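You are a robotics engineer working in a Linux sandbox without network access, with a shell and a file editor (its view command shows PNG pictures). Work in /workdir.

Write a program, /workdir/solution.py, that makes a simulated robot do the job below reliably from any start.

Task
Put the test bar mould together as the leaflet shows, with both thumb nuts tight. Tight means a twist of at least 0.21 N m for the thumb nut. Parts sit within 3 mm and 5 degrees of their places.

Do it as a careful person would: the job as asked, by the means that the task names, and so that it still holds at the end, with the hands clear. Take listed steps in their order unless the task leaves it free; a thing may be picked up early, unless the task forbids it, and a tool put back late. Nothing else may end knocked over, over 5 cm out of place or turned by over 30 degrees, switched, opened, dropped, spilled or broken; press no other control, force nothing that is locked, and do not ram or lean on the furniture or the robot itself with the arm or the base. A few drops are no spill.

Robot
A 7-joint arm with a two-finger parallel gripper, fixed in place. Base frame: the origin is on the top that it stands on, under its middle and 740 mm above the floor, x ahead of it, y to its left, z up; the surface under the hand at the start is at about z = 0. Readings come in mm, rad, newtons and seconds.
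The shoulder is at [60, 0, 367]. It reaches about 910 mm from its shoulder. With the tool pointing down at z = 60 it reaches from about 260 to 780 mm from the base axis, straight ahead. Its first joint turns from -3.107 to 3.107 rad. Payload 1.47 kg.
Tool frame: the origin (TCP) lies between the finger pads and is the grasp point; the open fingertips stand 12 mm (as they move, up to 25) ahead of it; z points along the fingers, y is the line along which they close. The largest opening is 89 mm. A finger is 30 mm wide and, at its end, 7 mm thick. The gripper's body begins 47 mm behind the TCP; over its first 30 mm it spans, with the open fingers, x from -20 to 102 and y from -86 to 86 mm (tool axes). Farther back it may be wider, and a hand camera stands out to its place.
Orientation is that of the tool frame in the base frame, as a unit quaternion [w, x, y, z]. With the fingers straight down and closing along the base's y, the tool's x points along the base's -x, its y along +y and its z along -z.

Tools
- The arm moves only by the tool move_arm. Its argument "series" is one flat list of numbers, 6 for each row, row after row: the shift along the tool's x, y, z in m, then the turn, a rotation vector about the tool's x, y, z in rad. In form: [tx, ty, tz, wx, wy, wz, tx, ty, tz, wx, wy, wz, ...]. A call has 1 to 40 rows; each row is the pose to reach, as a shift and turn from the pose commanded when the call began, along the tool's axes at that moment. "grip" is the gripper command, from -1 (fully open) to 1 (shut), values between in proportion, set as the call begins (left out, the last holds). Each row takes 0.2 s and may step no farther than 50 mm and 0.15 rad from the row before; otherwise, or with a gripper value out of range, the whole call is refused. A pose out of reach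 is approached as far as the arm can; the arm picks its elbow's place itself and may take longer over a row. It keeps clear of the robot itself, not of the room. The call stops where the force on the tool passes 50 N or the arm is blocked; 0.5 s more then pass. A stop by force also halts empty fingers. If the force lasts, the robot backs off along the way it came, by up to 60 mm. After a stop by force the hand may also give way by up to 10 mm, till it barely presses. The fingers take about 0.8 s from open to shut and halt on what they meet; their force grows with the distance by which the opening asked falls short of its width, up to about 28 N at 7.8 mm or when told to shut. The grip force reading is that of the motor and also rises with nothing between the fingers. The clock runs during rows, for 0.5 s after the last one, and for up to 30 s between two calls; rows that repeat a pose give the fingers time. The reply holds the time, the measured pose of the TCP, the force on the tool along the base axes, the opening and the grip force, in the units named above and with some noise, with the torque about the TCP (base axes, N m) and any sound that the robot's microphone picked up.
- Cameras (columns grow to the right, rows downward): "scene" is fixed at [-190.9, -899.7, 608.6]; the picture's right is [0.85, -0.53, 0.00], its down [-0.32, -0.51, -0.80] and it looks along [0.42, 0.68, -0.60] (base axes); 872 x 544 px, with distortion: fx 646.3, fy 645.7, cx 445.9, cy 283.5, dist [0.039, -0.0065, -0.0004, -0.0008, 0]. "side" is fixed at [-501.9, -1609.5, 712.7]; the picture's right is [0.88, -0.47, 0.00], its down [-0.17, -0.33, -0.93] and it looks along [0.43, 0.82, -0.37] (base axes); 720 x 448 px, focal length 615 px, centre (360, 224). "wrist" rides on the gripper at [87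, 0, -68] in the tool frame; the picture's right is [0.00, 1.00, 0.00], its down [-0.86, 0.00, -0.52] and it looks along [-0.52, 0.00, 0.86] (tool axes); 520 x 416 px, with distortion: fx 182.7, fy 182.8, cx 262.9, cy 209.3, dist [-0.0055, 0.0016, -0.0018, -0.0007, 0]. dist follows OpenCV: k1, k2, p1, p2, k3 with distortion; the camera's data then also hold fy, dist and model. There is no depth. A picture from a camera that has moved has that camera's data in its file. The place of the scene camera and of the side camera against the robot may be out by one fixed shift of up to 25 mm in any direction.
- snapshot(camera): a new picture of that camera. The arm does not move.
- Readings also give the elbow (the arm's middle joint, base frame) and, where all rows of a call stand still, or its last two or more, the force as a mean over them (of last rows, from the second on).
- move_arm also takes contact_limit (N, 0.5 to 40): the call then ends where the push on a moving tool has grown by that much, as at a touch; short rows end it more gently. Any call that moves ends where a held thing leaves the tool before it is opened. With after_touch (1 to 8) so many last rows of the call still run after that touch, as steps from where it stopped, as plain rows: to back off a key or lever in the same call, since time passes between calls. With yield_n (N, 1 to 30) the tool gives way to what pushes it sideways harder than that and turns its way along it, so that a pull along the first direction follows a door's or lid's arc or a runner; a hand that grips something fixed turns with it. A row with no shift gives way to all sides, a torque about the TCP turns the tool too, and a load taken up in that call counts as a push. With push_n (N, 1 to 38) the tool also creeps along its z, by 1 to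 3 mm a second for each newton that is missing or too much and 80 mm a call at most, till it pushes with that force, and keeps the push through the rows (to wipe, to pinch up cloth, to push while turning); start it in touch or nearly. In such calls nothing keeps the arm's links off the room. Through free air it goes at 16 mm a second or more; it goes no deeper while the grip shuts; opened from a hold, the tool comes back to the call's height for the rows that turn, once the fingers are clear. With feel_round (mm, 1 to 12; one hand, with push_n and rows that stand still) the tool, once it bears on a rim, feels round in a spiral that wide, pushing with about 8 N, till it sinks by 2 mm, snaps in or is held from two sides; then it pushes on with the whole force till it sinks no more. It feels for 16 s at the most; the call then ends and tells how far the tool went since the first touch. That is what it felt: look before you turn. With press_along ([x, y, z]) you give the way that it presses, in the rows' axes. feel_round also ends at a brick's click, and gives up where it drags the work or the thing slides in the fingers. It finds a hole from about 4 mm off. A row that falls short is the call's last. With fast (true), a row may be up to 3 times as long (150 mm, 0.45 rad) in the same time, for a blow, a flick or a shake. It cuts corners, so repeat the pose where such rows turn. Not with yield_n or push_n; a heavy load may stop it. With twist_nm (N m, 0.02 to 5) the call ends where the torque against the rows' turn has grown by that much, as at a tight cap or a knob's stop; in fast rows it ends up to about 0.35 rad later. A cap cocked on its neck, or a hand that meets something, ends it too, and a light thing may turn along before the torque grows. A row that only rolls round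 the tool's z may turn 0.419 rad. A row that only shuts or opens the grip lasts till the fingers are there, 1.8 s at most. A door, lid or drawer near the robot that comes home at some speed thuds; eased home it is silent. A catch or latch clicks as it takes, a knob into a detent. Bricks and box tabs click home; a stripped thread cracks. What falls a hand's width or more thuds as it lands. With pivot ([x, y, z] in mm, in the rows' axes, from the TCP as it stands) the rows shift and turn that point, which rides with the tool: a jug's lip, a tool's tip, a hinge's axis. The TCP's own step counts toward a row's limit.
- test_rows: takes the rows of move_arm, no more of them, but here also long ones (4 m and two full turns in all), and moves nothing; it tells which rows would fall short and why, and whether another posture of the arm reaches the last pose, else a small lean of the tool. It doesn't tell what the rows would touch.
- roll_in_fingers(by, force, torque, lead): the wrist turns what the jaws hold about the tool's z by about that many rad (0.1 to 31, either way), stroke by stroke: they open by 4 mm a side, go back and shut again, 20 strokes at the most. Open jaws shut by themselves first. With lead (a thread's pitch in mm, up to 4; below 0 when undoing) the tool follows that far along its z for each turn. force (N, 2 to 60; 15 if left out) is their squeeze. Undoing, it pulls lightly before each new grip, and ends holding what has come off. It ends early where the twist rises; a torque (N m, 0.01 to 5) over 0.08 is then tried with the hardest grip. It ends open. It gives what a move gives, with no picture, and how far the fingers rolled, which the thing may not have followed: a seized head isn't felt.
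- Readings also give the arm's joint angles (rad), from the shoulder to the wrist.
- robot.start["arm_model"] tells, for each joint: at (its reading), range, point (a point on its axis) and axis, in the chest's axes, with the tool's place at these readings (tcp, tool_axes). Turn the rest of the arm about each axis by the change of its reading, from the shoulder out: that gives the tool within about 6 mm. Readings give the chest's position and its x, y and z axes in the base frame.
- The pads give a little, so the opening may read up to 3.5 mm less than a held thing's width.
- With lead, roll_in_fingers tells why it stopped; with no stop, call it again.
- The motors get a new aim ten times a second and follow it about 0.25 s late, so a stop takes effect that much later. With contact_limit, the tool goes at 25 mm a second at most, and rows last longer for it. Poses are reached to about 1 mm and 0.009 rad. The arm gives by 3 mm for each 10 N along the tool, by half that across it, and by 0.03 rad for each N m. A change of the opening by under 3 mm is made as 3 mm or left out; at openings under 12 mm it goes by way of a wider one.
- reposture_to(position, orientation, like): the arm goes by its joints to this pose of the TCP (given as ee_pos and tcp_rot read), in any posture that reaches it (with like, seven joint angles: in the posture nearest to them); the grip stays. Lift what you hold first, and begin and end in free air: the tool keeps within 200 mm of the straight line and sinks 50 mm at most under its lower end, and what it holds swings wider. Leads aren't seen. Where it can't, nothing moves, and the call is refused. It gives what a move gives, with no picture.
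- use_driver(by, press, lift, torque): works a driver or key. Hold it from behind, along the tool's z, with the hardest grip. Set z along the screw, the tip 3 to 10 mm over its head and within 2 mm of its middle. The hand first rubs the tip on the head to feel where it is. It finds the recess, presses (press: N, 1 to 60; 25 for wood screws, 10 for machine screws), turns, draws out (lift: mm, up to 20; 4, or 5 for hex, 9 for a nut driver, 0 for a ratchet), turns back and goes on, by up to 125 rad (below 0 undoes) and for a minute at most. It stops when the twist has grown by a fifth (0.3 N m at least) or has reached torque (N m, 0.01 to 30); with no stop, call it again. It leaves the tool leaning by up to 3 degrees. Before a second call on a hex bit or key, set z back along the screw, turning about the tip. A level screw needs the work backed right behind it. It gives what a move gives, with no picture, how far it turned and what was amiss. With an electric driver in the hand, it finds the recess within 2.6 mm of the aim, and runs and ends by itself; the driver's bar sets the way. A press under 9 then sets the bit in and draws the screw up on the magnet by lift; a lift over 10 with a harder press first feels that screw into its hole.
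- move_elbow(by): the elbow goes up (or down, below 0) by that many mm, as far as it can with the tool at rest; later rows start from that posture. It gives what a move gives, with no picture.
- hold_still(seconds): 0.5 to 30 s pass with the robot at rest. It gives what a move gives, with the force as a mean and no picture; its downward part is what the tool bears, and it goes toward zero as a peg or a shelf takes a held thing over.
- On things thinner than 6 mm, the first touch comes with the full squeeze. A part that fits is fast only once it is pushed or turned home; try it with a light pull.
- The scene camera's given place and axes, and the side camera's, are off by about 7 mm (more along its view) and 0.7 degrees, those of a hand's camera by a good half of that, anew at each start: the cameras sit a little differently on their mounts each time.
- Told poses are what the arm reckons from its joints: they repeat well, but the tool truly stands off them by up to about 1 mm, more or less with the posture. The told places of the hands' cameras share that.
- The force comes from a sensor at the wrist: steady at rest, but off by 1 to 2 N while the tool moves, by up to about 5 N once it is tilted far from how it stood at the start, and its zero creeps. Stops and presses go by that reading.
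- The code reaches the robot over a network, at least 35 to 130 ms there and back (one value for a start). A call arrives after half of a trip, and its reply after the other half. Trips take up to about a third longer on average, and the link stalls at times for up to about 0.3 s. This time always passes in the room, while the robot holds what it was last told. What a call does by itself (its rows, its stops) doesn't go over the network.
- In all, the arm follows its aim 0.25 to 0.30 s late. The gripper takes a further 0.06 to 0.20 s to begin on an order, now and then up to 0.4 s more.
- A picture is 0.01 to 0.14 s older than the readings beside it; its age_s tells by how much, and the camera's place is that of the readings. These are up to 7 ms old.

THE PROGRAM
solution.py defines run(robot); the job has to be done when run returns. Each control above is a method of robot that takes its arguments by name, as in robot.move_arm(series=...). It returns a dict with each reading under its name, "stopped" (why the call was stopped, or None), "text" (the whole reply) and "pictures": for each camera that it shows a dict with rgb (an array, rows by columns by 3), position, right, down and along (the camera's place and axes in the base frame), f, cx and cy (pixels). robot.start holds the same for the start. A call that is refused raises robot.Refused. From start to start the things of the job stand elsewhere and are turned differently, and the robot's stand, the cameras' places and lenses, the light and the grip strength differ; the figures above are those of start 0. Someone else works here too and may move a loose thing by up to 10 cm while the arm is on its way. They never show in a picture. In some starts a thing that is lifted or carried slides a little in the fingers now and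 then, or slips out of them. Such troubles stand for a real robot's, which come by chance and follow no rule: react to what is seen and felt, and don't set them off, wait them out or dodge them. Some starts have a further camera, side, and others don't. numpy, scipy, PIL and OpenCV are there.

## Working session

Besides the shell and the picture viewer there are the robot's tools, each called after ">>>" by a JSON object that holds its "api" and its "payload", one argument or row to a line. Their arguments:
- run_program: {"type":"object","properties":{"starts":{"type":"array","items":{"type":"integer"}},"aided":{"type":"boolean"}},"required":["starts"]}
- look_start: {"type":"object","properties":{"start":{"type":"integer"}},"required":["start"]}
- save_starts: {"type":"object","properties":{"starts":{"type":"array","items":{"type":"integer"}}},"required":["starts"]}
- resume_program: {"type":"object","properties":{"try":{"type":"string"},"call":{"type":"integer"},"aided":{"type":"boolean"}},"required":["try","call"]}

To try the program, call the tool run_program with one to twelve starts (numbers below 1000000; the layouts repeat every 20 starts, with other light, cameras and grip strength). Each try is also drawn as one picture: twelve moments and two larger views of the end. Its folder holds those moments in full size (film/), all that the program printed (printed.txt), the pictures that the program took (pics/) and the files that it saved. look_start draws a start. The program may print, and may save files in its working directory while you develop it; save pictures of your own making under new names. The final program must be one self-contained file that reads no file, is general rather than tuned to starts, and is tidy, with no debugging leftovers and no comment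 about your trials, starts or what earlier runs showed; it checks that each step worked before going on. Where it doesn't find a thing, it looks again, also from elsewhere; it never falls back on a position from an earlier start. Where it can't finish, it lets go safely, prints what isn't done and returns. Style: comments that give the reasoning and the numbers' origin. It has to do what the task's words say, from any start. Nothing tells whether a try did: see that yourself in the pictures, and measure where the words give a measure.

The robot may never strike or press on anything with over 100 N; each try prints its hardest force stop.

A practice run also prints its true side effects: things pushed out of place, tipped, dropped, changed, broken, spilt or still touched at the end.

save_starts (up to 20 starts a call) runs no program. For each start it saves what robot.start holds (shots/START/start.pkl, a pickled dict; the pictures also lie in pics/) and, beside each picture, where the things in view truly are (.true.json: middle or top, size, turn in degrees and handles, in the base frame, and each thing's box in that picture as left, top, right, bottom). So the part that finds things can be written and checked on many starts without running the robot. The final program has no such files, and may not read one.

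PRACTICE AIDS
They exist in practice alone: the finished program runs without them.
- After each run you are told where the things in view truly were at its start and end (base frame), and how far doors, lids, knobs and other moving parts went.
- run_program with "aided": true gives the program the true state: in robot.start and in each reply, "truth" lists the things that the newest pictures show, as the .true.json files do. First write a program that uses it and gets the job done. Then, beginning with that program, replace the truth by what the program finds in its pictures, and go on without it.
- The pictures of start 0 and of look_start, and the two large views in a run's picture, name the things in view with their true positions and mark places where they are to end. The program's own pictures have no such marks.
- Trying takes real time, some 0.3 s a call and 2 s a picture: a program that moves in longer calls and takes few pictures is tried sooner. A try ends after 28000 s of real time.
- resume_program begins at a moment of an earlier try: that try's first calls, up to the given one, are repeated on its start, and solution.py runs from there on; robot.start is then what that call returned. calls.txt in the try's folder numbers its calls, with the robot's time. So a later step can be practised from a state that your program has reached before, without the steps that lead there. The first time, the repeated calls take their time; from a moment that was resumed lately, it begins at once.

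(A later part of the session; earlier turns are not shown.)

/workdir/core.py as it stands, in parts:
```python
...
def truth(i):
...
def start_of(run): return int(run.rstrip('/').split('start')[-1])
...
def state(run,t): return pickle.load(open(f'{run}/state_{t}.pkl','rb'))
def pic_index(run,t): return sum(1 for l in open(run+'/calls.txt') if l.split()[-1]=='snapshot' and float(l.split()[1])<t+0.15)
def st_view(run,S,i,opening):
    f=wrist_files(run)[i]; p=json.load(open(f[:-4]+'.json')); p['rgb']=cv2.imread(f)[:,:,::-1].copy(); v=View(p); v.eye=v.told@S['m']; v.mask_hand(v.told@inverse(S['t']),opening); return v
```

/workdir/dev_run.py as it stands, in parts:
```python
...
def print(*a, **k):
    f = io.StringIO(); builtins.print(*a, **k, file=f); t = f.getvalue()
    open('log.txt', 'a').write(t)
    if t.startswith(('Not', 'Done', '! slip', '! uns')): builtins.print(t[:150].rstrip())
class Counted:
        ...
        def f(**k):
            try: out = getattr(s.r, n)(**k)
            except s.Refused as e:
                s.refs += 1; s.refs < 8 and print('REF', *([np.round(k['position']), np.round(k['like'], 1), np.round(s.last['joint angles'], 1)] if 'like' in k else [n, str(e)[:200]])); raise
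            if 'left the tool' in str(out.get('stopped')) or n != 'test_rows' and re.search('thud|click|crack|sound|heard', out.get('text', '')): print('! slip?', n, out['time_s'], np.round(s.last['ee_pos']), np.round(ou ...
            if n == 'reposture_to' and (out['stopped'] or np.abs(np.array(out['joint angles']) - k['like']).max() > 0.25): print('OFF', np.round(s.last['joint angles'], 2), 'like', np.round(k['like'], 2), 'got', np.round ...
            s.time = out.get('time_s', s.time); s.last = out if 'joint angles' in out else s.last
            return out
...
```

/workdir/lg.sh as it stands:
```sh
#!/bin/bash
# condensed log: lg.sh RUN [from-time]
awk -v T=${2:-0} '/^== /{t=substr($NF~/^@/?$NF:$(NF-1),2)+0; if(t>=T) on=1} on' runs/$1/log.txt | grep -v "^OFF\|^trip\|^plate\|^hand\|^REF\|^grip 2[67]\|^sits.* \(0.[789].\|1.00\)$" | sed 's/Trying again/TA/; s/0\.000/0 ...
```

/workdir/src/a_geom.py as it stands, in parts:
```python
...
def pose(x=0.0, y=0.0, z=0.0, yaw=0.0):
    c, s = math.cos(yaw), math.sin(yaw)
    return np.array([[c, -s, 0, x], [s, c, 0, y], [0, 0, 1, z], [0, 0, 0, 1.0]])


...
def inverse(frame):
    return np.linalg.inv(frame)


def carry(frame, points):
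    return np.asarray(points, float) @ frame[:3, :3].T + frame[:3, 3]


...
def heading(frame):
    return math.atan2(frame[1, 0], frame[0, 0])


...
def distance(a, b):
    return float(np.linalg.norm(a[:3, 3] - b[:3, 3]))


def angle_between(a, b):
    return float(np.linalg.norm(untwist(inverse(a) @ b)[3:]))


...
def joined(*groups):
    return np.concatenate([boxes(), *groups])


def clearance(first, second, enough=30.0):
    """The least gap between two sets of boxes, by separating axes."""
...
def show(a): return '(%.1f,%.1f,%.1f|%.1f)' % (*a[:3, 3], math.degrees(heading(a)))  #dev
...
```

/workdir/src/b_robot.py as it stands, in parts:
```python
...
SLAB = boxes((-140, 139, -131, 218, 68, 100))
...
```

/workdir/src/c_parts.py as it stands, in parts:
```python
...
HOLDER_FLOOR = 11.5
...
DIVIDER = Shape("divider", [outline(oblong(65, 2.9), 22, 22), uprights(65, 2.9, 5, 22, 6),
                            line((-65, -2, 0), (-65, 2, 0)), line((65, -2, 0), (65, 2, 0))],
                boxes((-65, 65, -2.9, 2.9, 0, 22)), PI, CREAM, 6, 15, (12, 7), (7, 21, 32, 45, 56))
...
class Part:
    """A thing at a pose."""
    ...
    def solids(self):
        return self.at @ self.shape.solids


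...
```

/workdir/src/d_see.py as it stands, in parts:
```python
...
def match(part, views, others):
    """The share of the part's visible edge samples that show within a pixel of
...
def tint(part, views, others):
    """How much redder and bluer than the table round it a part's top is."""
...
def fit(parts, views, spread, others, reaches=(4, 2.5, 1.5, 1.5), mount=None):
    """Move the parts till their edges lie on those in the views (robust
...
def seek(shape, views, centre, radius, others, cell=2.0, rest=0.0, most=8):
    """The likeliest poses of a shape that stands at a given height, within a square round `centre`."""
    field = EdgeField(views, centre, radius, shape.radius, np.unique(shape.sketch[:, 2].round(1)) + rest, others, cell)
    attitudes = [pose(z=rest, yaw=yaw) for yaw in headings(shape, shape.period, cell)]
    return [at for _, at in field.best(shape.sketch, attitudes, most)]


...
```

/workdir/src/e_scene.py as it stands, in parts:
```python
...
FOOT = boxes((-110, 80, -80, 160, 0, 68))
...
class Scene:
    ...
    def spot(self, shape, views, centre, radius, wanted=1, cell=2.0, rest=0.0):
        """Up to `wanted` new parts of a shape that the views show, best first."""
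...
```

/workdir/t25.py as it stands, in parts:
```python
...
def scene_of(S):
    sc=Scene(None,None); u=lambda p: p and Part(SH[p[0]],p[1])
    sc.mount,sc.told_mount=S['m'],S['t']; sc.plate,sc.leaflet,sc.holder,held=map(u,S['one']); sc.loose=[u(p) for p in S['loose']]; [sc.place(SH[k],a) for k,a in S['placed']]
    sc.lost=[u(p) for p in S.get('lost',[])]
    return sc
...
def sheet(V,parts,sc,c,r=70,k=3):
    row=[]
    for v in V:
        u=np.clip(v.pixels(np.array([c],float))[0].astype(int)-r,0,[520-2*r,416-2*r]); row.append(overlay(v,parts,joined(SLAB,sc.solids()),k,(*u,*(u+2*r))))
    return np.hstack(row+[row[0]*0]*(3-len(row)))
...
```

```bash
cd /workdir && ./lg.sh 032_start15 | head -90
```

```text
== end bar @52.3 
plan 3.8 end bar (288.7,27.8,0.0|4.2) [-17.75 0 -30.38|-0.235 -0 -3.133] (-77.0,0.0,18.0|-90.0) 0
confirm 0.88 151 [0.19 -0.46 0.00|-0 -0 0.003] 3
confirm 0.84 143 [-1.10 0.49 1.18|-0.001 0.001 -0.001] 3
grip 33.9 [ 0.3 -0.4  0.8] [-0.80 -0.19 1.79|-0.006 -0.004 0.001]
down 0.6 in short 0.6 [ 0.8 -0.1 -2.2] [-0.43 -0.25 0.64|0.003 -0.002 -0.002] True
== end bar @120.3 
plan 0.7 end bar (263.0,99.1,0.0|12.2) [1.75 0 -30.38|0 -0.150 0] (77.0,0.0,18.0|90.0) 0
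confirm 0.99 151 [-0.49 -1.08 0.00|0 0 0.001] 3
confirm 0.97 143 [0.91 0.33 1.43|-0.001 0.003 -0.002] 3
grip 33.9 [-0.2 -0.1 -0.2] [-0.47 -0.85 2.08|-0 0.001 0.003]
down 26.9 in short 2.2 [ 1.7 -1.1 -2.6] [0.82 -0.25 2.20|-0.006 -0.002 0.004] True
== inspect @152.3 
== divider @161.0 
recognise divider [ 239. -151.] 3 []
recognise divider [239. 199.] 3 [('30', 'divider on i', '[252.19 -43.43 15.99|-0 0 -0.001]')]
recognise divider [252. -43.] 3 [('14', 'divider', '[227.14 -34.89 -0.88|0.012 -0.863 3.017]')]
plan 0.8 divider (327.9,-387.9,11.5|-57.5) [3.24 0 -38.00|0 -0.300 0] (0.0,-52.0,18.0|0.0) 0
confirm 1.00 79 [-0.72 -0.05 0.00|-0 0 -0] 6
confirm 0.96 73 [-0.31 0.23 -0.28|0 0.002 0] 6
grip 6.1 [ 0.3 -0.2  0. ] [0.93 0.52 -0.62|-0.004 0.002 -0.002]
inject divider [0 0] [ 203. -170.   85.] in plate [ 19. -36.]
TA: the part has left the fingers
== setback @236.9 
! dropped divider [ 203. -170.   85.]
recognise divider [ 203. -170.] 3 [('80', 'divider', '[203.23 -163.21 29.97|-0.187 0.119 1.564]')]
plan 1.6 divider (203.2,-163.2,30.0|-90.3) [10.24 0 -38.00|0 -0.300 0] (0.0,-52.0,18.0|0.0) 0
confirm 0.97 77 [-0.31 -0.02 0.00|-0 0 -0.006] 2
confirm 0.83 76 [2.42 -0.01 2.49|-0 -0.002 -0.001] 2
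grip 6.1 [-0.1 -0.5  0.1] [-1.25 -0.46 2.94|0.002 -0.002 -0.003]
end -1 along 0.1 True level False in short 1.4 [ 0.4 -0.4  0.1] [0.57 -0.43 1.42|0.002 -0.001 -0.003] True
== divider @284.9 1
plan 2.0 divider (354.9,-370.6,11.5|-57.6) [-5.18 0 -36.64|0 -0.150 0] (0.0,-26.0,18.0|0.0) 0
confirm 1.00 79 [-0.36 -0.04 -0.00|0 0 -0.001] 4
confirm 0.95 76 [0.18 -0.16 1.21|-0 0.001 0.002] 4
grip 6.1 [ 0.  -0.4  0.1] [0.28 0.06 1.18|0.004 -0.003 -0.001]
end 1 along 2.2 True level False in short 0.4 [-0.3 -0.3  2.1] [1.30 -0.04 0.38|-0.004 0.002 0.003] True
== divider @319.5 
plan 2.3 divider (381.9,-353.5,11.5|-57.5) [-5.98 0 -41.64|0 -0.150 0] (0.0,0.0,18.0|0.0) 0
confirm 1.00 79 [-0.58 -0.26 0.00|0 0 -0.001] 2
confirm 0.98 78 [0.21 0.05 0.82|0 0 0.002] 2
grip 6.1 [ 0.3 -0.4  0.1] [-0.32 0.05 1.15|-0 -0.002 -0]
end 1 along 1.0 True level False in short -0.1 [-0.2 -0.5  1.5] [-0.62 -0.21 -0.12|0.001 0.002 0.003] True
== divider @354.2 
plan 2.0 divider (300.8,-405.1,11.5|-57.6) [21.00 0 -34.67|0 0 0] (0.0,26.0,18.0|0.0) 0
confirm 0.98 79 [-0.82 -0.03 0.00|0 0 -0.001] 5
confirm 0.99 76 [-0.09 -0.12 0.84|-0 0.002 -0] 5
grip 6.1 [ 0.3 -0.4  0.5] [-0.17 -0.99 1.10|-0.001 0.003 -0.002]
inject divider [ 0.   -0.38] [ 288. -211.   89.] in plate [60. 49.]
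TA: the part has left the fingers
== setback @375.7 
! dropped divider [ 300. -210.   90.]
recognise divider [ 300. -210.] 3 [('63', 'divider', '[208.05 -157.95 28.76|0 0 1.578]'), ('42', 'divider on i', '[202.32 -150.78 41.51|-0.240 -0.239 1.556]')]
plan 2.9 divider (208.0,-157.9,28.8|-89.6) [8.02 0 -41.64|0 -0.150 0] (0.0,26.0,18.0|0.0) 0
confirm 0.48 72 [0 -1.82 -0.00|0 0 -0.001] 2
lost divider (208.0,-157.9,28.8|-89.6) 0.48 72
TA: a part is no longer where it was
== setback @408.1 
recognise divider [ 208. -158.] 3 [('32', 'divider', '[227.21 -153.23 28.41|0.096 -0.097 -1.567]'), ('11', 'divider on i', '[228.25 -162.45 42.30|0.463 0.487 1.472]')]
plan 5.1 divider (227.2,-153.2,28.4|-89.9) [8.02 0 -41.64|0 -0.150 0] (0.0,26.0,18.0|0.0) 0
confirm 0.37 67 [-0.05 -1.83 0.00|0 -0 0.007] 2
lost divider (227.2,-153.2,28.4|-89.9) 0.37 67
TA: a part is no longer where it was
== setback @439.8 
recognise divider [ 227. -153.] 3 [('45', 'divider', '[241.81 -155.09 20.13|-0 0 1.571]'), ('24', 'divider on i', '[229.60 -161.68 40.87|-0.590 0.578 -1.495]')]
drag (241.8,-155.1,20.1|90.0) [-22.75 0 46.26|1.087 2.948 0] [170.   0.]
confirm 1.00 68 [2.50 3.02 -0.00|-0 0 0] 2
drawn (408.7,-174.3,61.7|-130.5) [ 0.3  0.  -0.1] None
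recognise divider [ 409. -153.] 3 [('72', 'divider on i', '[381.04 -168.85 -0.86|-0 -0 1.846]'), ('38', 'divider', '[337.29 -147.51 6.94|0.627 -0.626 -1.478]')]
plan 1.9 divider on its side (381.0,-168.8,0.0|105.8) [-11.25 0 -27.11|0 1.000 0] (221.4,60.6,65.0|-109.0) 0
confirm 1.00 70 [-1.29 -0.33 -0.00|-0 -0 0.001] 1
confirm 0.98 63 [2.46 -0.23 -2.67|0 0.001 0] 1
grip 21.6 [0.7 0.4 0.2] [0.41 0.41 -4.24|0 0.001 0.001]
recognise divider [ 300. -375.] 3 [('64', 'divider on i', '[244.81 -425.61 -0.23|-0.079 -0.100 2.067]'), ('15', 'divider', '[242.72 -262.72 2.85|0 -0 0]')]
plan 2.8 divider on its side (244.8,-425.6,2.1|-61.5) [-8.33 0 -28.74|0 0.850 0] (221.4,60.6,65.0|-109.0) 0
confirm 1.00 76 [-0.36 -0.29 -0.00|0 0 -0.006] 6
confirm 0.97 63 [0.72 -0.30 -4.37|-0 0.001 0.003] 6
! slip? move_arm 616.8 [ 238. -419.   30.] [ 237. -420.   33.] 0.0 []
grip 0.0 [ 0.2 -0.4  1.6] [2.95 0.16 -2.67|-0.005 0.002 0.002]
TA: the fingers missed the divider on its side
== setback @618.2 
recognise divider [ 245. -426.] 3 [('66', 'divider on i', '[258.08 -420.28 -0.85|0 0 2.095]')]
plan 2.3 divider on its side (258.1,-420.3,0.0|120.0) [-2.49 0 -30.11|-0.883 -0 -3.015] (224.4,57.5,65.0|-109.0) 0
confirm 0.99 76 [-0.17 0.31 -0.00|0 -0 -0.002] 6
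confirm 0.92 76 [1.12 -0.02 -0.98|-0 0.002 -0.002] 6
grip 21.6 [0.7 0.1 0.2] [0.78 0.46 -1.39|-0.002 0.001 -0.004]
recognise divider [ 300. -375.] 3 [('39', 'divider on i', '[250.81 -257.37 36.39|-0 -0 3.138]'), ('28', 'divider', '[353.89 -387.28 2.45|0 -0 0.040]')]
drag (250.8,-257.4,36.4|179.8) [-3.50 -2.62 34.18|0.870 -2.616 0.176] [-23. -55.]
confirm 0.11 17 [-0.64 0 0.00|-0 0 -0.001] 1
lost divider on its side (250.8,-257.4,36.4|179.8) 0.11 17
```

```bash
cd /workdir && for s in 9 12 15 16; do grep -m1 "^mount" runs/032_start$s/log.txt; done; grep -h "^mount" runs/03[01]_*/log.txt runs/02[5-9]_*/log.txt | cut -c1-150; ls runs/032_start12/pics | head -30; cat t25.py t26.py
```

```text
mount [-1.97 -0.03 2.47|-0.003 0.003 0.009] plate (239.2,-149.8,0.0|-90.1) [0, 0, 0, 0, 0]
mount [-3.00 3.73 -1.52|0.002 -0.001 -0.003] plate (239.1,-250.6,0.0|-89.9) [0, 5, 0, 0, 0]
mount [2.76 3.73 -0.61|-0.003 0.008 -0.001] plate (239.1,-150.7,-0.0|-89.9) [0, 1, 0, 0, 0]
mount [1.33 0.86 -9.03|-0.004 -0.003 0.004] plate (238.8,48.9,0.0|-90.2) [0, 0, 0, 0, 0]
mount [3.85 3.09 -0.82|-0.000 -0.000 -0.003] plate (239.3,148.4,0.0|-90.1) [0, 0, 0, 0, 0]
mount [3.71 1.17 -7.32|-0.007 -0.004 0.002] plate (240.0,-199.3,0.0|-90.0) [0, 0, 0, 0, 0]
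mount [-1.15 5.87 7.02|-0.001 -0.003 0.002] plate (240.4,-50.1,-0.0|-90.0) [0, 0, 0, 0, 0]
mount [1.33 3.42 -1.47|0.002 0.001 -0.001] plate (239.7,149.9,-0.0|-90.0) [0, 0, 0, 0, 0]
mount [-1.94 -0.36 -1.08|-0.004 0.002 0.005] plate (238.6,49.2,-0.0|-89.9) [0, 0, 0, 0, 0]
mount [-4.44 -2.70 13.87|0.002 0.004 0.002] plate (240.5,-250.1,-0.0|-90.1) [0, 0, 0, 0, 0]
mount [-1.27 6.15 6.74|-0.001 -0.002 0.002] plate (240.1,-50.3,0.0|-90.0) [0, 0, 0, 0, 0]
mount [2.11 1.08 -1.61|-0.003 0.003 -0.005] plate (240.8,-149.7,-0.0|-90.1) [0, 0, 0, 0, 0]
mount [0.23 2.57 -10.65|-0.003 0.000 0.001] plate (549.9,-240.5,-0.0|-179.9) [0, 0, 0, 0, 0]
mount [-1.14 -0.93 -1.38|0.005 0.004 -0.000] plate (240.5,50.8,0.0|-90.1) [0, 0, 0, 0, 0]
mount [-1.31 5.83 6.95|-0.001 -0.003 0.002] plate (240.5,-50.1,0.0|-90.0) [0, 0, 0, 0, 0]
mount [2.16 0.86 -1.42|-0.004 0.002 -0.004] plate (240.4,-149.7,0.0|-90.1) [0, 1, 0, 0, 0]
mount [-1.08 -0.86 -1.37|0.005 0.004 -0.000] plate (240.5,50.9,0.0|-90.2) [0, 0, 0, 0, 0]
mount [2.43 -0.44 -6.04|-0.003 0.003 -0.000] plate (239.8,-250.6,-0.0|-90.0) [0, 0, 0, 0, 0]
mount [4.12 3.47 -0.87|0.001 -0.001 -0.003] plate (239.2,148.5,-0.0|-90.1) [0, 0, 0, 0, 0]
mount [3.88 1.18 -7.26|-0.007 -0.004 0.002] plate (240.2,-199.4,0.0|-90.1) [0, 0, 0, 0, 0]
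mount [-0.35 -5.04 -5.45|-0.001 -0.008 -0.006] plate (501.4,-204.9,0.0|135.0) [0, 0, 0, 0, 0]
mount [-0.71 -0.58 12.19|-0.004 0.000 0.007] plate (239.9,-350.9,0.0|-90.1) [0, 0, 0, 0, 0]
mount [-1.34 5.83 6.89|-0.001 -0.003 0.002] plate (240.4,-50.2,-0.0|-90.1) [0, 0, 0, 0, 0]
mount [1.54 3.29 -1.44|0.001 0.001 -0.001] plate (239.9,149.8,0.0|-89.9) [0, 0, 0, 0, 0]
mount [-2.08 -0.39 -1.12|-0.004 0.002 0.005] plate (238.6,49.3,-0.0|-90.0) [0, 0, 0, 0, 0]
mount [-3.43 -0.89 4.05|0.001 0.002 -0.005] plate (240.2,-250.1,0.0|-89.8) [0, 0, 0, 0, 0]
mount [-3.24 -0.91 1.06|-0.001 0.002 0.005] plate (382.3,-42.1,0.0|-45.0) [0, 0, 0, 0, 0]
000_scene.json
000_scene.png
000_side.json
000_side.png
000_wrist.json
000_wrist.png
004_wrist.json
004_wrist.png
007_wrist.json
007_wrist.png
009_wrist.json
009_wrist.png
012_wrist.json
012_wrist.png
016_wrist.json
016_wrist.png
020_wrist.json
020_wrist.png
022_wrist.json
022_wrist.png
025_wrist.json
025_wrist.png
027_wrist.json
027_wrist.png
031_wrist.json
031_wrist.png
037_wrist.json
037_wrist.png
048_wrist.json
048_wrist.png
from core import *
import sys,time
def scene_of(S):
    sc=Scene(None,None); u=lambda p: p and Part(SH[p[0]],p[1])
    sc.mount,sc.told_mount=S['m'],S['t']; sc.plate,sc.leaflet,sc.holder,held=map(u,S['one']); sc.loose=[u(p) for p in S['loose']]; [sc.place(SH[k],a) for k,a in S['placed']]
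    sc.lost=[u(p) for p in S.get('lost',[])]
    return sc
def near_views(run,t,n,opening,c,far=260):
    run='runs/'+run; S=state(run,t); i=pic_index(run,t); V=[st_view(run,S,k,opening) for k in range(i,min(i+n,len(wrist_files(run))))]
    return S,[v for v in V if np.linalg.norm(v.eye[:3,3]-c)<far and abs(v.pixels(np.array([c],float))[0]-[260,170]).max()<170]
def sheet(V,parts,sc,c,r=70,k=3):
    row=[]
    for v in V:
        u=np.clip(v.pixels(np.array([c],float))[0].astype(int)-r,0,[520-2*r,416-2*r]); row.append(overlay(v,parts,joined(SLAB,sc.solids()),k,(*u,*(u+2*r))))
    return np.hstack(row+[row[0]*0]*(3-len(row)))
if __name__=='__main__':
  rows=[]
  for run,t,op,c,kind in [('028_start14',527.7,40,(311,-154,10),NUT),('028_start10',418.7,30,(265,-331,10),BLOCK),('028_start2',None,46,(273,69,20),BAR)]:
    if t is None: t=[float(f.split('_')[-1][:-4]) for f in glob.glob('runs/'+run+'/state_*')]; t=min(x for x in t if x>119)
    S,V=near_views(run,t,12,op,c,330); V=V[:3]; sc=scene_of(S); t0=time.time()
    print(run,t,len(V),[v.eye[:3,3].round() for v in V])
    R=sc.recognise(kind,V,np.array(c[:2],float),115,Part(kind,pose(*c[:2],85))); print('%.1fs'%(time.time()-t0))
    rows.append(sheet(V,R[:1],sc,R[0].at[:3,3] if R else c))
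  cv2.imwrite('v/a.png',np.vstack(rows))
from t25 import *
def debug(sc,kind,V,c,radius=115,top=6):
    others=joined(SLAB,sc.solids()); out=[]
    field=EdgeField([v.only(kind.colour) for v in V],np.array(c[:2],float),radius,max(s.radius for s in STANCES[kind])+15,np.arange(0,100,3.),grown(others,3.5),3)
    for shape in STANCES[kind]:
        for at in seek_fallen(shape,field,True):
            p=Part(shape,at); e=sc.evidence(p,V,others); sh,n=match(p,V,others); solid=joined(TABLE,FOOT,others)
            out.append((n*(sh-.55),'%s %s -> %s e%.0f sh%.2f n%d gap%.1f low%.1f core%.1f'%(shape.name[:14],at[:3,3].round(),six(p.at),e,sh,n,clearance(p.solids,solid),lowest(p.solids),clearance(p.solids@np.diag([.55,.5,.5,1]),solid)),tint(p,V,others),p))
    out.sort(key=lambda o:-o[0])
    for o in out[:top]: print(o[1],o[2])
    return [o[3] for o in out]
if __name__=='__main__':
    c=(311,-154,10); S,V=near_views('028_start14',527.7,12,40,c,330); V=V[:3]; sc=scene_of(S)
    R=debug(sc,NUT,V,c,top=10)
    g=Part(LYING_NUT,pose(299,-196,0,math.radians(-138))); 
    for y in range(0,360,30):
        g.at=pose(299,-196,0,math.radians(y)); e=sc.evidence(g,V,sc.solids()); print(y,six(g.at),e,match(g,V,sc.solids()),tint(g,V,sc.solids()))
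    cv2.imwrite('v/a.png',sheet(V,R[:1],sc,(299,-196,13),35,6))
```

```bash
cd /workdir && cat core.py t18.py; ls shots | tr '\n' ' '; ls runs | tr '\n' ' '; du -sh runs
```

```text
import glob,pickle
for _f in sorted(glob.glob('/workdir/src/[a-y]_*.py')): exec(compile(open(_f).read(),_f,'exec'))
np.set_printoptions(precision=3,suppress=True,linewidth=170)
def overlay(view,parts,others=None,sc=2,crop=None):
    im=cv2.resize(view.rgb[:,:,::-1],None,fx=sc,fy=sc,interpolation=cv2.INTER_CUBIC)
    m=cv2.resize(view.clear,None,fx=sc,fy=sc,interpolation=cv2.INTER_NEAREST)
    cs,_=cv2.findContours(m,cv2.RETR_LIST,cv2.CHAIN_APPROX_NONE); cv2.drawContours(im,cs,-1,(255,0,255),1)
    for p in parts:
        o=joined(solids_of(q for q in parts if q is not p),boxes() if others is None else others)
        pl,f,n,w=view.edges(p,1.5,o); at=view.pixels(carry(p.at,pl)); ok=(np.abs(((at-f)*n).sum(1))<1)&(w>.3)
        for u,k in zip(at,ok): cv2.circle(im,tuple(int(round(x*16)) for x in (u+.5)*sc-.5),16,(0,255,0) if k else (0,0,255),-1,cv2.LINE_AA,4)
    if crop: im=im[crop[1]*sc:crop[3]*sc,crop[0]*sc:crop[2]*sc]
    return im
import json,os
NOM=np.eye(4); NOM[:3,:3]=np.array([[0,1,0],[-0.8563,0,-0.5165],[-0.5165,0,0.8563]]).T; NOM[:3,3]=[86.6,0,-68]
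def load_view(png,opening=89,mount=None):
    p=json.load(open(png[:-4]+'.json')); p['rgb']=cv2.imread(png)[:,:,::-1].copy(); v=View(p)
    if mount is not None: v.eye=v.told@mount
    if 'wrist' in png: v.mask_hand(v.told@inverse(NOM),opening)
    return v
def wrist_files(run): return sorted(glob.glob(run+'/pics/*_wrist.png'),key=lambda f:int(os.path.basename(f).split('_')[0]))[1:]
def show(a): return '(%.1f,%.1f,%.1f|%.1f)'%(*a[:3,3],math.degrees(heading(a)))
NAMES={'slotted end bar':BAR,'clamp strap':STRAP,'divider strip':DIVIDER,'stop block':BLOCK,'thumb nut':NUT}
PLATES={1:(240,150,-90),5:(550,-240,180),7:(240,50,-90),9:(240,-150,-90),10:(240,-200,-90),15:(240,-150,-90)}
def truth(i):
    T={}
    for c in ['scene','wrist','side']:
        for t in json.load(open(f'/workdir/shots/{i%20}/pics/000_{c}.true.json'))['things']: T[(t['name'],tuple(t['centre']))]=t
    P=[];plate=leaf=None
    for t in T.values():
        x,y=t['centre'][:2]; a=math.radians(t['yaw'])
        if t['name'] in NAMES:
            sh=NAMES[t['name']]; P.append(Part(sh,pose(x,y,HOLDER_FLOOR if sh is DIVIDER else 0,a+(PI/2 if sh in (BAR,STRAP) else 0))))
        if t['name']=='mould base plate': plate=Part(PLATE,pose(x,y,0,a))
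        if t['name']=='leaflet': leaf=Part(LEAFLET,pose(x,y,0,a)@pose(0,-96.5))
    if plate is None: x,y,a=PLATES[i%20]; plate=Part(PLATE,pose(x,y,0,math.radians(a)))
    return plate,leaf,P
def start_of(run): return int(run.rstrip('/').split('start')[-1])
SH={s.name:s for s in (PLATE,HOLDER,LEAFLET,*[x for v in STANCES.values() for x in v+[v[1].onto]])}
def state(run,t): return pickle.load(open(f'{run}/state_{t}.pkl','rb'))
def pic_index(run,t): return sum(1 for l in open(run+'/calls.txt') if l.split()[-1]=='snapshot' and float(l.split()[1])<t+0.15)
def st_view(run,S,i,opening):
    f=wrist_files(run)[i]; p=json.load(open(f[:-4]+'.json')); p['rgb']=cv2.imread(f)[:,:,::-1].copy(); v=View(p); v.eye=v.told@S['m']; v.mask_hand(v.told@inverse(S['t']),opening); return v
from core import *
import sys
# montage of wrist pictures by call numbers range
run=sys.argv[1]; F=wrist_files(run); idx=list(map(int,sys.argv[2].split(',')))
crop=list(map(int,sys.argv[3].split(','))) if len(sys.argv)>3 else [0,0,520,416]; sc=float(sys.argv[4]) if len(sys.argv)>4 else 1
ims=[cv2.resize(cv2.imread(F[i])[crop[1]:crop[3],crop[0]:crop[2]],None,fx=sc,fy=sc,interpolation=cv2.INTER_CUBIC) for i in idx]
n=max(1,int(1600//ims[0].shape[1])); 
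while len(ims)%n and len(ims)>n: ims.append(ims[0]*0)
cv2.imwrite('v/a.png',np.vstack([np.hstack(ims[k:k+n]) for k in range(0,len(ims),n)]))
0 1 10 11 12 13 14 15 16 17 18 19 2 3 4 5 6 7 8 9 002_start7 003_start7 004_start7 005_start7 006_start7 007_start0 007_start19 007_start5 008_start0 008_start1 008_start10 008_start11 008_start2 008_start3 008_start4 008_start5 008_start6 008_start7 008_start8 008_start9 009_start0 010_start0 011_start0 012_start0 012_start7 013_start0 013_start7 014_start0 014_start7 015_start7 016_start0 016_start7 017_start7 018_start7 019_start0 019_start13 019_start7 019_start8 020_start7 021_start13 022_start0 023_start17 023_start5 023_start7 023_start8 024_start8 025_start14 025_start4 025_start5 025_start7 026_start5 027_start1 027_start14 027_start4 027_start7 028_start0 028_start1 028_start10 028_start11 028_start13 028_start14 028_start17 028_start2 028_start3 028_start8 029_start14 030_start14 031_start1 031_start10 031_start14 031_start17 031_start2 031_start6 032_start12 032_start15 032_start16 032_start9 1.5G	runs
```

```bash
cd /workdir && cat > t28.py <<'E'
from t25 import *
def survey_views(run):
    run='runs/'+run; t=min(float(f.split('_')[-1][:-4]) for f in glob.glob(run+'/state_*')); S=state(run,t); n=pic_index(run,t)
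    return S,[st_view(run,S,k,89) for k in range(n)]
if __name__=='__main__':
    run=sys.argv[1]; S,V=survey_views(run); sc=scene_of(S); pl,lf,P=truth(start_of(run)); D=[p for p in P if p.shape is DIVIDER]
    print(len(V),[show(p.at) for p in D]); near=V[-6:]; sc.loose=[p for p in sc.loose if p.shape is not DIVIDER]
    others=joined(SLAB,sc.solids(sc.holder))
    for at in seek(DIVIDER,near,sc.plate.at[:2,3],620,others,2,HOLDER_FLOOR,32): 
        p=Part(DIVIDER,at); print(show(at),'%.0f'%min(distance(at,d.at) for d in D),end=' | ')
    print()
    for d in D:
        t=tint(d,near,others); fit([d],near,(4,4,0,0,0,.1),others); print(show(d.at),t,match(d,near,others),[('%.2f %d'%match(d,[v],others)) for v in near])
    c=np.mean([d.at[:3,3] for d in D],0)
    cv2.imwrite('v/a.png',np.vstack([sheet(near[k:k+3],D,sc,c,80,3) for k in (0,3)]))
E
python3 t28.py 032_start12
```

```text
11 ['(281.0,-464.0,11.5|-89.0)', '(313.0,-464.0,11.5|-89.0)', '(345.0,-463.0,11.5|-89.0)', '(377.0,-463.0,11.5|-89.0)', '(409.0,-463.0,11.5|-89.0)']
(283.1,-464.6,11.5|90.0) 2 | (349.1,-462.6,11.5|90.0) 4 | (315.1,-460.6,11.5|90.0) 4 | (-302.9,325.4,11.5|84.7) 982 | (381.1,-460.6,11.5|95.3) 5 | (-302.9,369.4,11.5|90.0) 1018 | (-64.9,345.4,11.5|90.0) 880 | (-80.9,-836.6,11.5|90.0) 519 | (657.1,-778.6,11.5|90.0) 401 | (657.1,-794.6,11.5|90.0) 414 | (655.1,-844.6,11.5|90.0) 454 | (657.1,-830.6,11.5|90.0) 444 | (665.1,45.4,11.5|90.0) 569 | (-80.9,-654.6,11.5|90.0) 409 | (-80.9,-722.6,11.5|90.0) 445 | (-80.9,-714.6,11.5|90.0) 440 | (-80.9,-672.6,11.5|90.0) 418 | (-78.9,-682.6,11.5|90.0) 421 | (411.1,-462.6,11.5|90.0) 2 | (-74.9,-434.6,11.5|90.0) 357 | (-74.9,-360.6,11.5|90.0) 371 | (-74.9,-378.6,11.5|90.0) 366 | (239.1,87.4,11.5|0.0) 553 | (237.1,51.4,11.5|0.0) 517 | (443.1,-456.6,11.5|84.7) 35 |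 (441.1,-474.6,11.5|87.4) 34 | (445.1,-432.6,11.5|84.7) 47 | (445.1,-418.6,11.5|90.0) 57 | (455.1,-298.6,11.5|84.7) 171 | (257.1,49.4,11.5|177.4) 514 | (453.1,-324.6,11.5|84.7) 145 | (457.1,-274.6,11.5|84.7) 194 | 
(279.6,-465.1,11.5|-89.2) [-0.027  0.063] (np.float64(0.9218502544731683), 267) ['0.98 41', '0.91 79', '0.00 0', '0.88 68', '0.94 79', '0.00 0']
(311.7,-464.5,11.5|-89.2) [-0.03   0.062] (np.float64(0.9744350515681205), 278) ['1.00 41', '0.97 79', '0.00 0', '0.99 79', '0.95 79', '0.00 0']
(343.7,-464.2,11.5|-89.2) [-0.031  0.056] (np.float64(0.9034191522842798), 234) ['0.82 48', '0.88 79', '0.00 0', '0.98 60', '0.93 47', '0.00 0']
(375.7,-463.7,11.5|-89.3) [-0.041  0.059] (np.float64(0.8902990167791193), 132) ['0.91 20', '0.85 79', '0.00 0', '1.00 1', '0.97 32', '0.00 0']
(407.2,-463.6,11.5|-89.1) [-0.03   0.049] (np.float64(0.9247505091413667), 79) ['0.00 0', '0.92 79', '0.00 0', '0.00 0', '0.00 0', '0.00 0']
```

View /workdir/v/a.png

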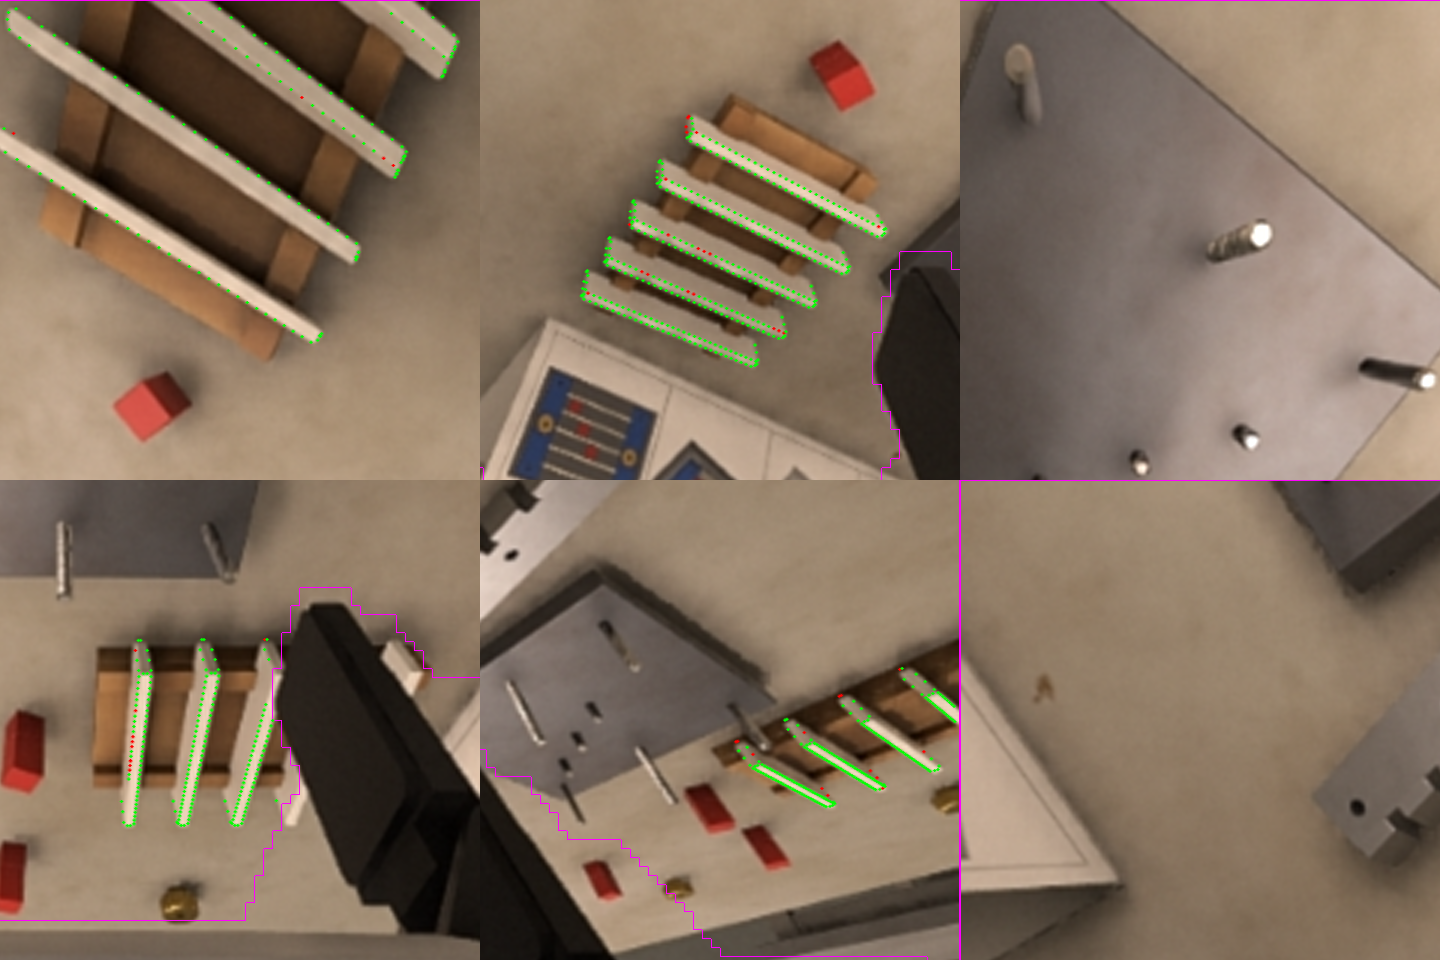

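```bash
cd /workdir && cat > t29.py <<'E'
from t28 import *
run=sys.argv[1]; S,V=survey_views(run); sc=scene_of(S); pl,lf,P=truth(start_of(run)); D=[p for p in P if p.shape is DIVIDER]
near=V[-6:]; sc.loose=[p for p in sc.loose if p.shape is not DIVIDER]
others=joined(SLAB,sc.solids(sc.holder))
for at in seek(DIVIDER,near,sc.plate.at[:2,3],620,others,2,HOLDER_FLOOR,32): 
    p=Part(DIVIDER,at)
    if min(distance(at,d.at) for d in D)<10:
        print(show(at),clearance(p.solids,joined(FOOT,others)),tint(p,near,others),end=' '); fit([p],near,(4,4,0,0,0,.1),others); print(show(p.at),tint(p,near,others),match(p,near,others))
print([show(p.at) for p in sc.spot(DIVIDER,near,sc.plate.at[:2,3],620,5,rest=HOLDER_FLOOR)])
E
python3 t29.py 032_start12; python3 t29.py 032_start15; grep -l "0, 1, 0, 0, 0" runs/*/log.txt; python3 t29.py 025_start4
```

```text
(283.1,-464.6,11.5|90.0) 30.0 [0.023 0.005] (282.3,-464.7,11.5|87.2) [-0.014  0.036] (np.float64(0.6131974178481387), 251)
(349.1,-462.6,11.5|90.0) 30.0 [ 0.115 -0.12 ] (349.8,-463.6,11.5|90.6) [ 0.134 -0.154] (np.float64(0.6094315876059818), 217)
(315.1,-460.6,11.5|90.0) 30.0 [0.013 0.011] (312.8,-464.0,11.5|88.9) [-0.03  0.06] (np.float64(0.6306641160949202), 242)
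(381.1,-460.6,11.5|95.3) 30.0 [ 0.068 -0.069] (381.0,-460.4,11.5|96.3) [ 0.055 -0.029] (np.float64(0.5409362398344895), 116)
(411.1,-462.6,11.5|90.0) 30.0 [0.006 0.007] (407.2,-463.6,11.5|90.9) [-0.038  0.057] (np.float64(0.9259715985648239), 79)
['(407.2,-463.6,11.5|90.9)', '(312.8,-464.0,11.5|88.9)', '(282.3,-464.7,11.5|87.2)']
(301.1,-404.7,11.5|121.8) 30.0 [-0.036  0.059] (300.7,-404.7,11.5|122.5) [-0.037  0.061] (np.float64(0.9191106499565972), 225)
(329.1,-386.7,11.5|121.8) 30.0 [-0.029  0.047] (327.9,-387.6,11.5|122.5) [-0.033  0.061] (np.float64(0.8803029147061434), 220)
(355.1,-368.7,11.5|121.8) 30.0 [-0.033  0.043] (354.9,-370.3,11.5|122.4) [-0.03   0.044] (np.float64(0.8917537870861235), 210)
(383.1,-352.7,11.5|121.8) 30.0 [-0.027  0.045] (382.1,-353.4,11.5|122.4) [-0.037  0.055] (np.float64(0.8973717381112019), 201)
['(300.7,-404.7,11.5|122.5)', '(382.1,-353.4,11.5|122.4)', '(354.9,-370.3,11.5|122.4)', '(327.9,-387.6,11.5|122.5)']
runs/027_start4/log.txt
runs/032_start15/log.txt
(274.8,-379.7,11.5|95.3) 30.0 [-0.033  0.064] (274.0,-381.0,11.5|95.2) [-0.035  0.066] (np.float64(0.9586714559526586), 201)
(306.8,-377.7,11.5|95.3) 30.0 [-0.037  0.068] (306.0,-378.2,11.5|95.3) [-0.037  0.07 ] (np.float64(0.9652424232632506), 204)
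(338.8,-373.7,11.5|95.3) 30.0 [-0.033  0.052] (338.1,-375.1,11.5|95.2) [-0.036  0.054] (np.float64(0.8763254669321564), 231)
(370.8,-371.7,11.5|95.3) 30.0 [-0.036  0.049] (370.0,-372.2,11.5|95.3) [-0.037  0.055] (np.float64(0.9068647815335181), 155)
['(306.0,-378.2,11.5|95.3)', '(274.0,-381.0,11.5|95.2)', '(338.1,-375.1,11.5|95.2)', '(370.0,-372.2,11.5|95.3)']
```

```bash
cd /workdir && cat > t30.py <<'E'
from core import *
for i in range(20):
    pl,lf,P=truth(i); D=[p for p in P if p.shape is DIVIDER]
    if len(D)>1:
        m=pose(*np.mean([d.at[:3,3] for d in D],0),heading(D[0].at)); L=np.array(sorted([[*carry(inverse(m),d.at[:3,3])[1::-1],math.degrees(angle_between(m,d.at))] for d in D]))
        print(i,len(D),L[:,0].round(0),np.abs(L[:,1]).max().round(1),L[:,2].max().round(1))
E
python3 t30.py; ./lg.sh 032_start16 | grep -v "^confirm [01].[0789]\|^grip 6\|^grip 3" | head -90
```

```text
0 5 [-64. -32.   0.  32.  64.] 0.4 0.0
1 5 [-65. -32.  -0.  32.  64.] 0.8 0.0
2 5 [-64. -32.  -0.  32.  64.] 0.8 0.0
3 5 [-63. -32.  -0.  32.  64.] 0.2 0.0
4 5 [-64. -32.  -0.  32.  64.] 0.4 0.0
5 5 [-64. -32.   0.  32.  64.] 0.3 0.0
6 5 [-64. -32.  -0.  33.  64.] 0.4 0.0
7 5 [-64. -32.  -0.  32.  64.] 0.5 0.0
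8 5 [-64. -31.  -0.  32.  64.] 0.8 0.0
9 5 [-64. -32.  -0.  32.  64.] 0.3 0.0
10 5 [-64. -32.   0.  32.  64.] 0.6 0.0
11 5 [-64. -32.   0.  32.  64.] 0.2 0.0
12 5 [-64. -32.   0.  32.  64.] 0.7 0.0
13 5 [-63. -31.  -0.  32.  64.] 0.2 0.0
14 5 [-64. -32.  -0.  32.  64.] 0.4 0.0
15 5 [-64. -32.  -0.  32.  64.] 0.7 0.0
16 5 [-64. -32.   0.  32.  64.] 0.4 0.0
17 5 [-64. -32.   0.  32.  64.] 0.2 0.0
18 5 [-64. -32.   0.  32.  64.] 0.9 0.0
19 5 [-64. -32.  -0.  32.  64.] 0.6 0.0
== end bar @55.9 
plan 1.2 end bar (171.7,302.0,-0.0|2.9) [3.52 0 -31.76|0 -0.300 0] (77.0,0.0,18.0|90.0) 0
inject end bar [0.   0.39] [262. 174.  95.] in plate [-125.   22.]
TA: the part has left the fingers
== setback @98.7 
! dropped end bar [261. 162.  85.]
recognise end bar [261. 162.] 3 [('147', 'end bar', '[264.38 158.73 15.46|-0.557 0.052 0.169]')]
plan 1.9 end bar (264.4,158.7,15.6|8.4) [27.78 0 -36.38|0 -0.150 0] (77.0,0.0,18.0|90.0) 0
down 48.4 feel 1.4 : it sank and bears again, or is h in short 1.4 [ 1.4  0.2 -2.7] [1.28 -1.54 1.51|0.002 0.004 -0] True
== end bar @161.8 
plan 3.2 end bar (184.3,209.9,-0.0|-10.2) [9.78 0 -36.38|0.235 0 -3.133] (-77.0,0.0,18.0|-90.0) 0
inject end bar [ 0.   -0.48] [254.  76.  97.] in plate [-27.  15.]
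TA: the part has left the fingers
== setback @192.3 1
! dropped end bar [255.  92.  86.]
recognise end bar [255.  92.] 3 [('195', 'end bar', '[254.95 96.17 18.39|-0 -0 -3.133]')]
plan 1.7 end bar (255.0,96.2,18.4|-179.5) [-19.16 0 -37.76|-0.469 -0 -3.106] (-77.0,0.0,18.0|-90.0) 0
down 18.8 in short 1.3 [1.8 0.9 5.7] [-0.80 0.07 1.38|-0.001 -0.005 -0] False
== inspect @257.9 
== divider @266.7 
plan 10.8 divider (333.0,-152.8,11.5|-79.6) [-5.98 0 -41.64|0 -0.150 0] (0.0,-52.0,33.0|180.0) 0
end 1 along 2.1 True level False in short -1.4 [ 0.3  0.5 -0.4] [1.38 -0.12 -1.37|-0.005 -0.003 -0.001] False
== divider @307.7 
plan 3.6 divider (238.1,-170.1,11.5|-79.6) [10.94 0 -38.84|0 -0.500 0] (0.0,-26.0,18.0|180.0) 0
inject divider [0 0] [ 254. -122.   83.] in plate [171.  16.]
TA: the part has left the fingers
== setback @330.9 
! dropped divider [ 254. -122.   83.]
recognise divider [ 254. -122.] 3 [('92', 'divider on i', '[218.43 -130.57 18.95|-0 -0 1.743]'), ('65', 'divider', '[272.14 -161.92 15.76|-0 0 1.749]')]
plan 6.9 divider on its side (218.4,-130.6,18.9|-80.1) [-44.02 0 -30.10|0 -0.500 0] (-201.6,160.5,-0.0|-179.8) 0
TA: the divider on its side has shifted
== setback @355.9 
plan 6.0 divider on its side (217.5,-126.1,18.9|99.6) [31.92 0 -30.00|-0.701 -0 -3.062] (-198.6,160.6,65.0|-80.8) 0
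TA: the divider on its side has shifted
== setback @364.9 
plan 5.6 divider on its side (217.6,-124.2,18.9|99.6) [29.51 0 -30.11|-0.883 -0 -3.015] (-198.6,160.6,65.0|-80.8) 0
TA: the divider on its side lies differently than planned for
== setback @370.2 
plan 9.3 divider on its side (218.4,-130.1,18.9|99.6) [32.23 0 -31.00|-0.701 -0 -3.062] (-198.6,160.6,65.0|-80.8) 0
grip 21.6 [0.6 0.4 0.5] [-0.55 -0.14 -0.51|-0.003 -0.005 -0.003]
recognise divider [400. 250.] 3 [('39', 'divider', '[271.86 157.90 -0.40|0 0 -3.140]')]
plan 3.6 divider (269.7,-164.4,11.5|-79.6) [10.94 0 -38.84|0 -0.500 0] (0.0,-26.0,18.0|180.0) 0
end 1 along 1.8 True level False in short -0.1 [0.5 0.5 1.1] [1.01 -0.03 -0.08|0.002 0.001 -0.002] True
== divider @471.1 
plan 4.0 divider (301.3,-158.6,11.5|-79.6) [20.95 0 -43.00|0 -0.300 0] (0.0,0.0,18.0|180.0) 0
inject divider [ 0.   -0.44] [ 289. -119.   89.] in plate [168.  51.]
TA: the part has left the fingers
== setback @497.0 
! dropped divider [ 305. -107.   84.]
recognise divider [ 305. -107.] 3 [('43', 'divider on i', '[219.43 -160.97 16.52|0.173 0.228 1.808]'), ('35', 'divider', '[202.26 -175.29 11.50|-0 0 1.758]')]
drag (219.4,-161.0,16.5|104.2) [2.15 3.29 34.25|2.323 -1.287 0.649] [170.   0.]
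drawn (395.1,-155.8,50.7|44.4) [0.1 0.2 0. ] None
recognise divider [ 389. -160.] 3 []
recognise divider [239.  49.] 3 [('28', 'divider', '[359.14 -164.45 -1.38|0 -0 1.743]')]
recognise divider [ 359. -164.] 3 [('90', 'divider', '[367.39 -157.34 0.37|0.354 -0.297 -1.370]')]
plan 4.0 divider (206.5,-175.8,11.5|-79.7) [20.95 0 -43.00|0 -0.300 0] (0.0,0.0,18.0|180.0) 0
confirm 0.61 76 [-2.15 0.61 -1.23|-0 -0.001 -0.003] 6
end 1 along -1.5 True level False in short -1.2 [-0.6  0.3 -0.3] [-3.08 0.33 -1.14|-0 0.002 -0.004] False
== divider @640.9 
plan 12.0 divider (367.4,-157.3,1.2|100.2) [-56.05 0 -43.00|0 -0.300 0] (0.0,26.0,26.0|180.0) 0
inject divider [0 0] [290.  48.  85.] in plate [ 1. 51.]
TA: the part has left the fingers
== setback @681.5 
! dropped divider [290.  48.  84.]
recognise divider [290.  48.] 3 [('74', 'divider on i', '[301.62 44.24 29.45|-0.166 0.121 1.562]'), ('51', 'divider', '[244.95 51.10 21.16|-0 0 1.577]')]
plan 2.8 divider on its side (301.6,44.2,29.4|-90.4) [-8.33 0 -28.74|0 0.850 0] (-226.6,157.5,65.0|-80.8) 0
grip 21.6 [-0.1  0.2  0.9] [1.15 0.04 -2.47|-0 -0.003 -0.001]
recognise divider [400. 275.] 3 [('78', 'divider on i', '[398.76 322.82 0.08|0 -0 1.573]')]
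plan 1.7 divider on its side (398.8,322.8,0.0|-89.9) [-11.25 0 -27.11|0 1.000 0] (-226.6,157.5,65.0|-80.8) 0
confirm 0.38 68 [-0.47 -4.60 -0.00|0 -0 -0.025] 2
lost divider on its side (398.8,322.8,0.0|-89.9) 0.38 68
TA: a part is no longer where it was
== setback @786.8 
recognise divider [399. 323.] 3 [('95', 'divider on i', '[390.86 323.03 -0.10|-0 0 1.479]')]
plan 1.8 divider on its side (390.9,323.0,0.0|-95.3) [-11.25 0 -27.11|0 1.000 0] (-226.6,157.5,65.0|-80.8) 0
grip 21.6 [0.1 0.3 0.7] [1.43 -0.04 -2.82|-0.006 0 0.001]
recognise divider [400. 275.] 3 [('103', 'divider on i', '[329.48 274.89 -0.14|0 0 -0.003]')]
plan 1.7 divider on its side (329.5,274.9,0.0|179.8) [-11.25 0 -27.11|0 1.000 0] (-226.6,132.5,65.0|-80.8) 0
grip 21.6 [ 0.8 -0.4  0.7] [2.04 -0.06 -4.11|0.001 0.001 0.002]
recognise divider [375. 275.] 3 [('103', 'divider on i', '[305.71 273.55 -0.45|-0 0 0.009]'), ('15', 'divider', '[259.88 161.24 4.84|0 0 0.003]')]
plan 1.7 divider on its side (305.7,273.6,0.0|-179.5) [-11.25 0 -27.11|0 1.000 0] (-226.6,132.5,65.0|-80.8) 0
TA: the divider on its side has shifted
== setback @958.0 
plan 1.7 divider on its side (304.5,273.7,0.0|-179.6) [-11.25 0 -27.11|0 1.000 0] (-226.6,132.5,65.0|-80.8) 0
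grip 21.6 [ 0.7 -0.6  0.8] [2.14 -0.50 -4.63|-0.002 0 -0.002]
recognise divider [375. 275.] 3 [('103', 'divider on i', '[305.86 274.09 -0.52|-0 0 0.002]'), ('45', 'divider', '[260.07 166.15 35.19|0.985 0.082 -0.161]')]
plan 1.7 divider on its side (305.9,274.1,0.0|-179.9) [-11.25 0 -27.11|0 1.000 0] (-226.6,132.5,65.0|-80.8) 0
grip 21.6 [ 0.5 -0.5  1.3] [2.17 0.20 -4.42|-0.001 -0.001 0.002]
recognise divider [375. 275.] 3 [('80', 'divider on i', '[500.68 280.93 -2.56|-0 0 3.004]'), ('31', 'divider on e', '[378.15 274.67 -1.61|-0 -0 1.626]')]
plan 2.2 divider on its side (500.7,280.9,0.0|-7.9) [-11.25 0 -27.11|0 1.000 0] (-226.7,182.5,65.0|-80.8) 0
```

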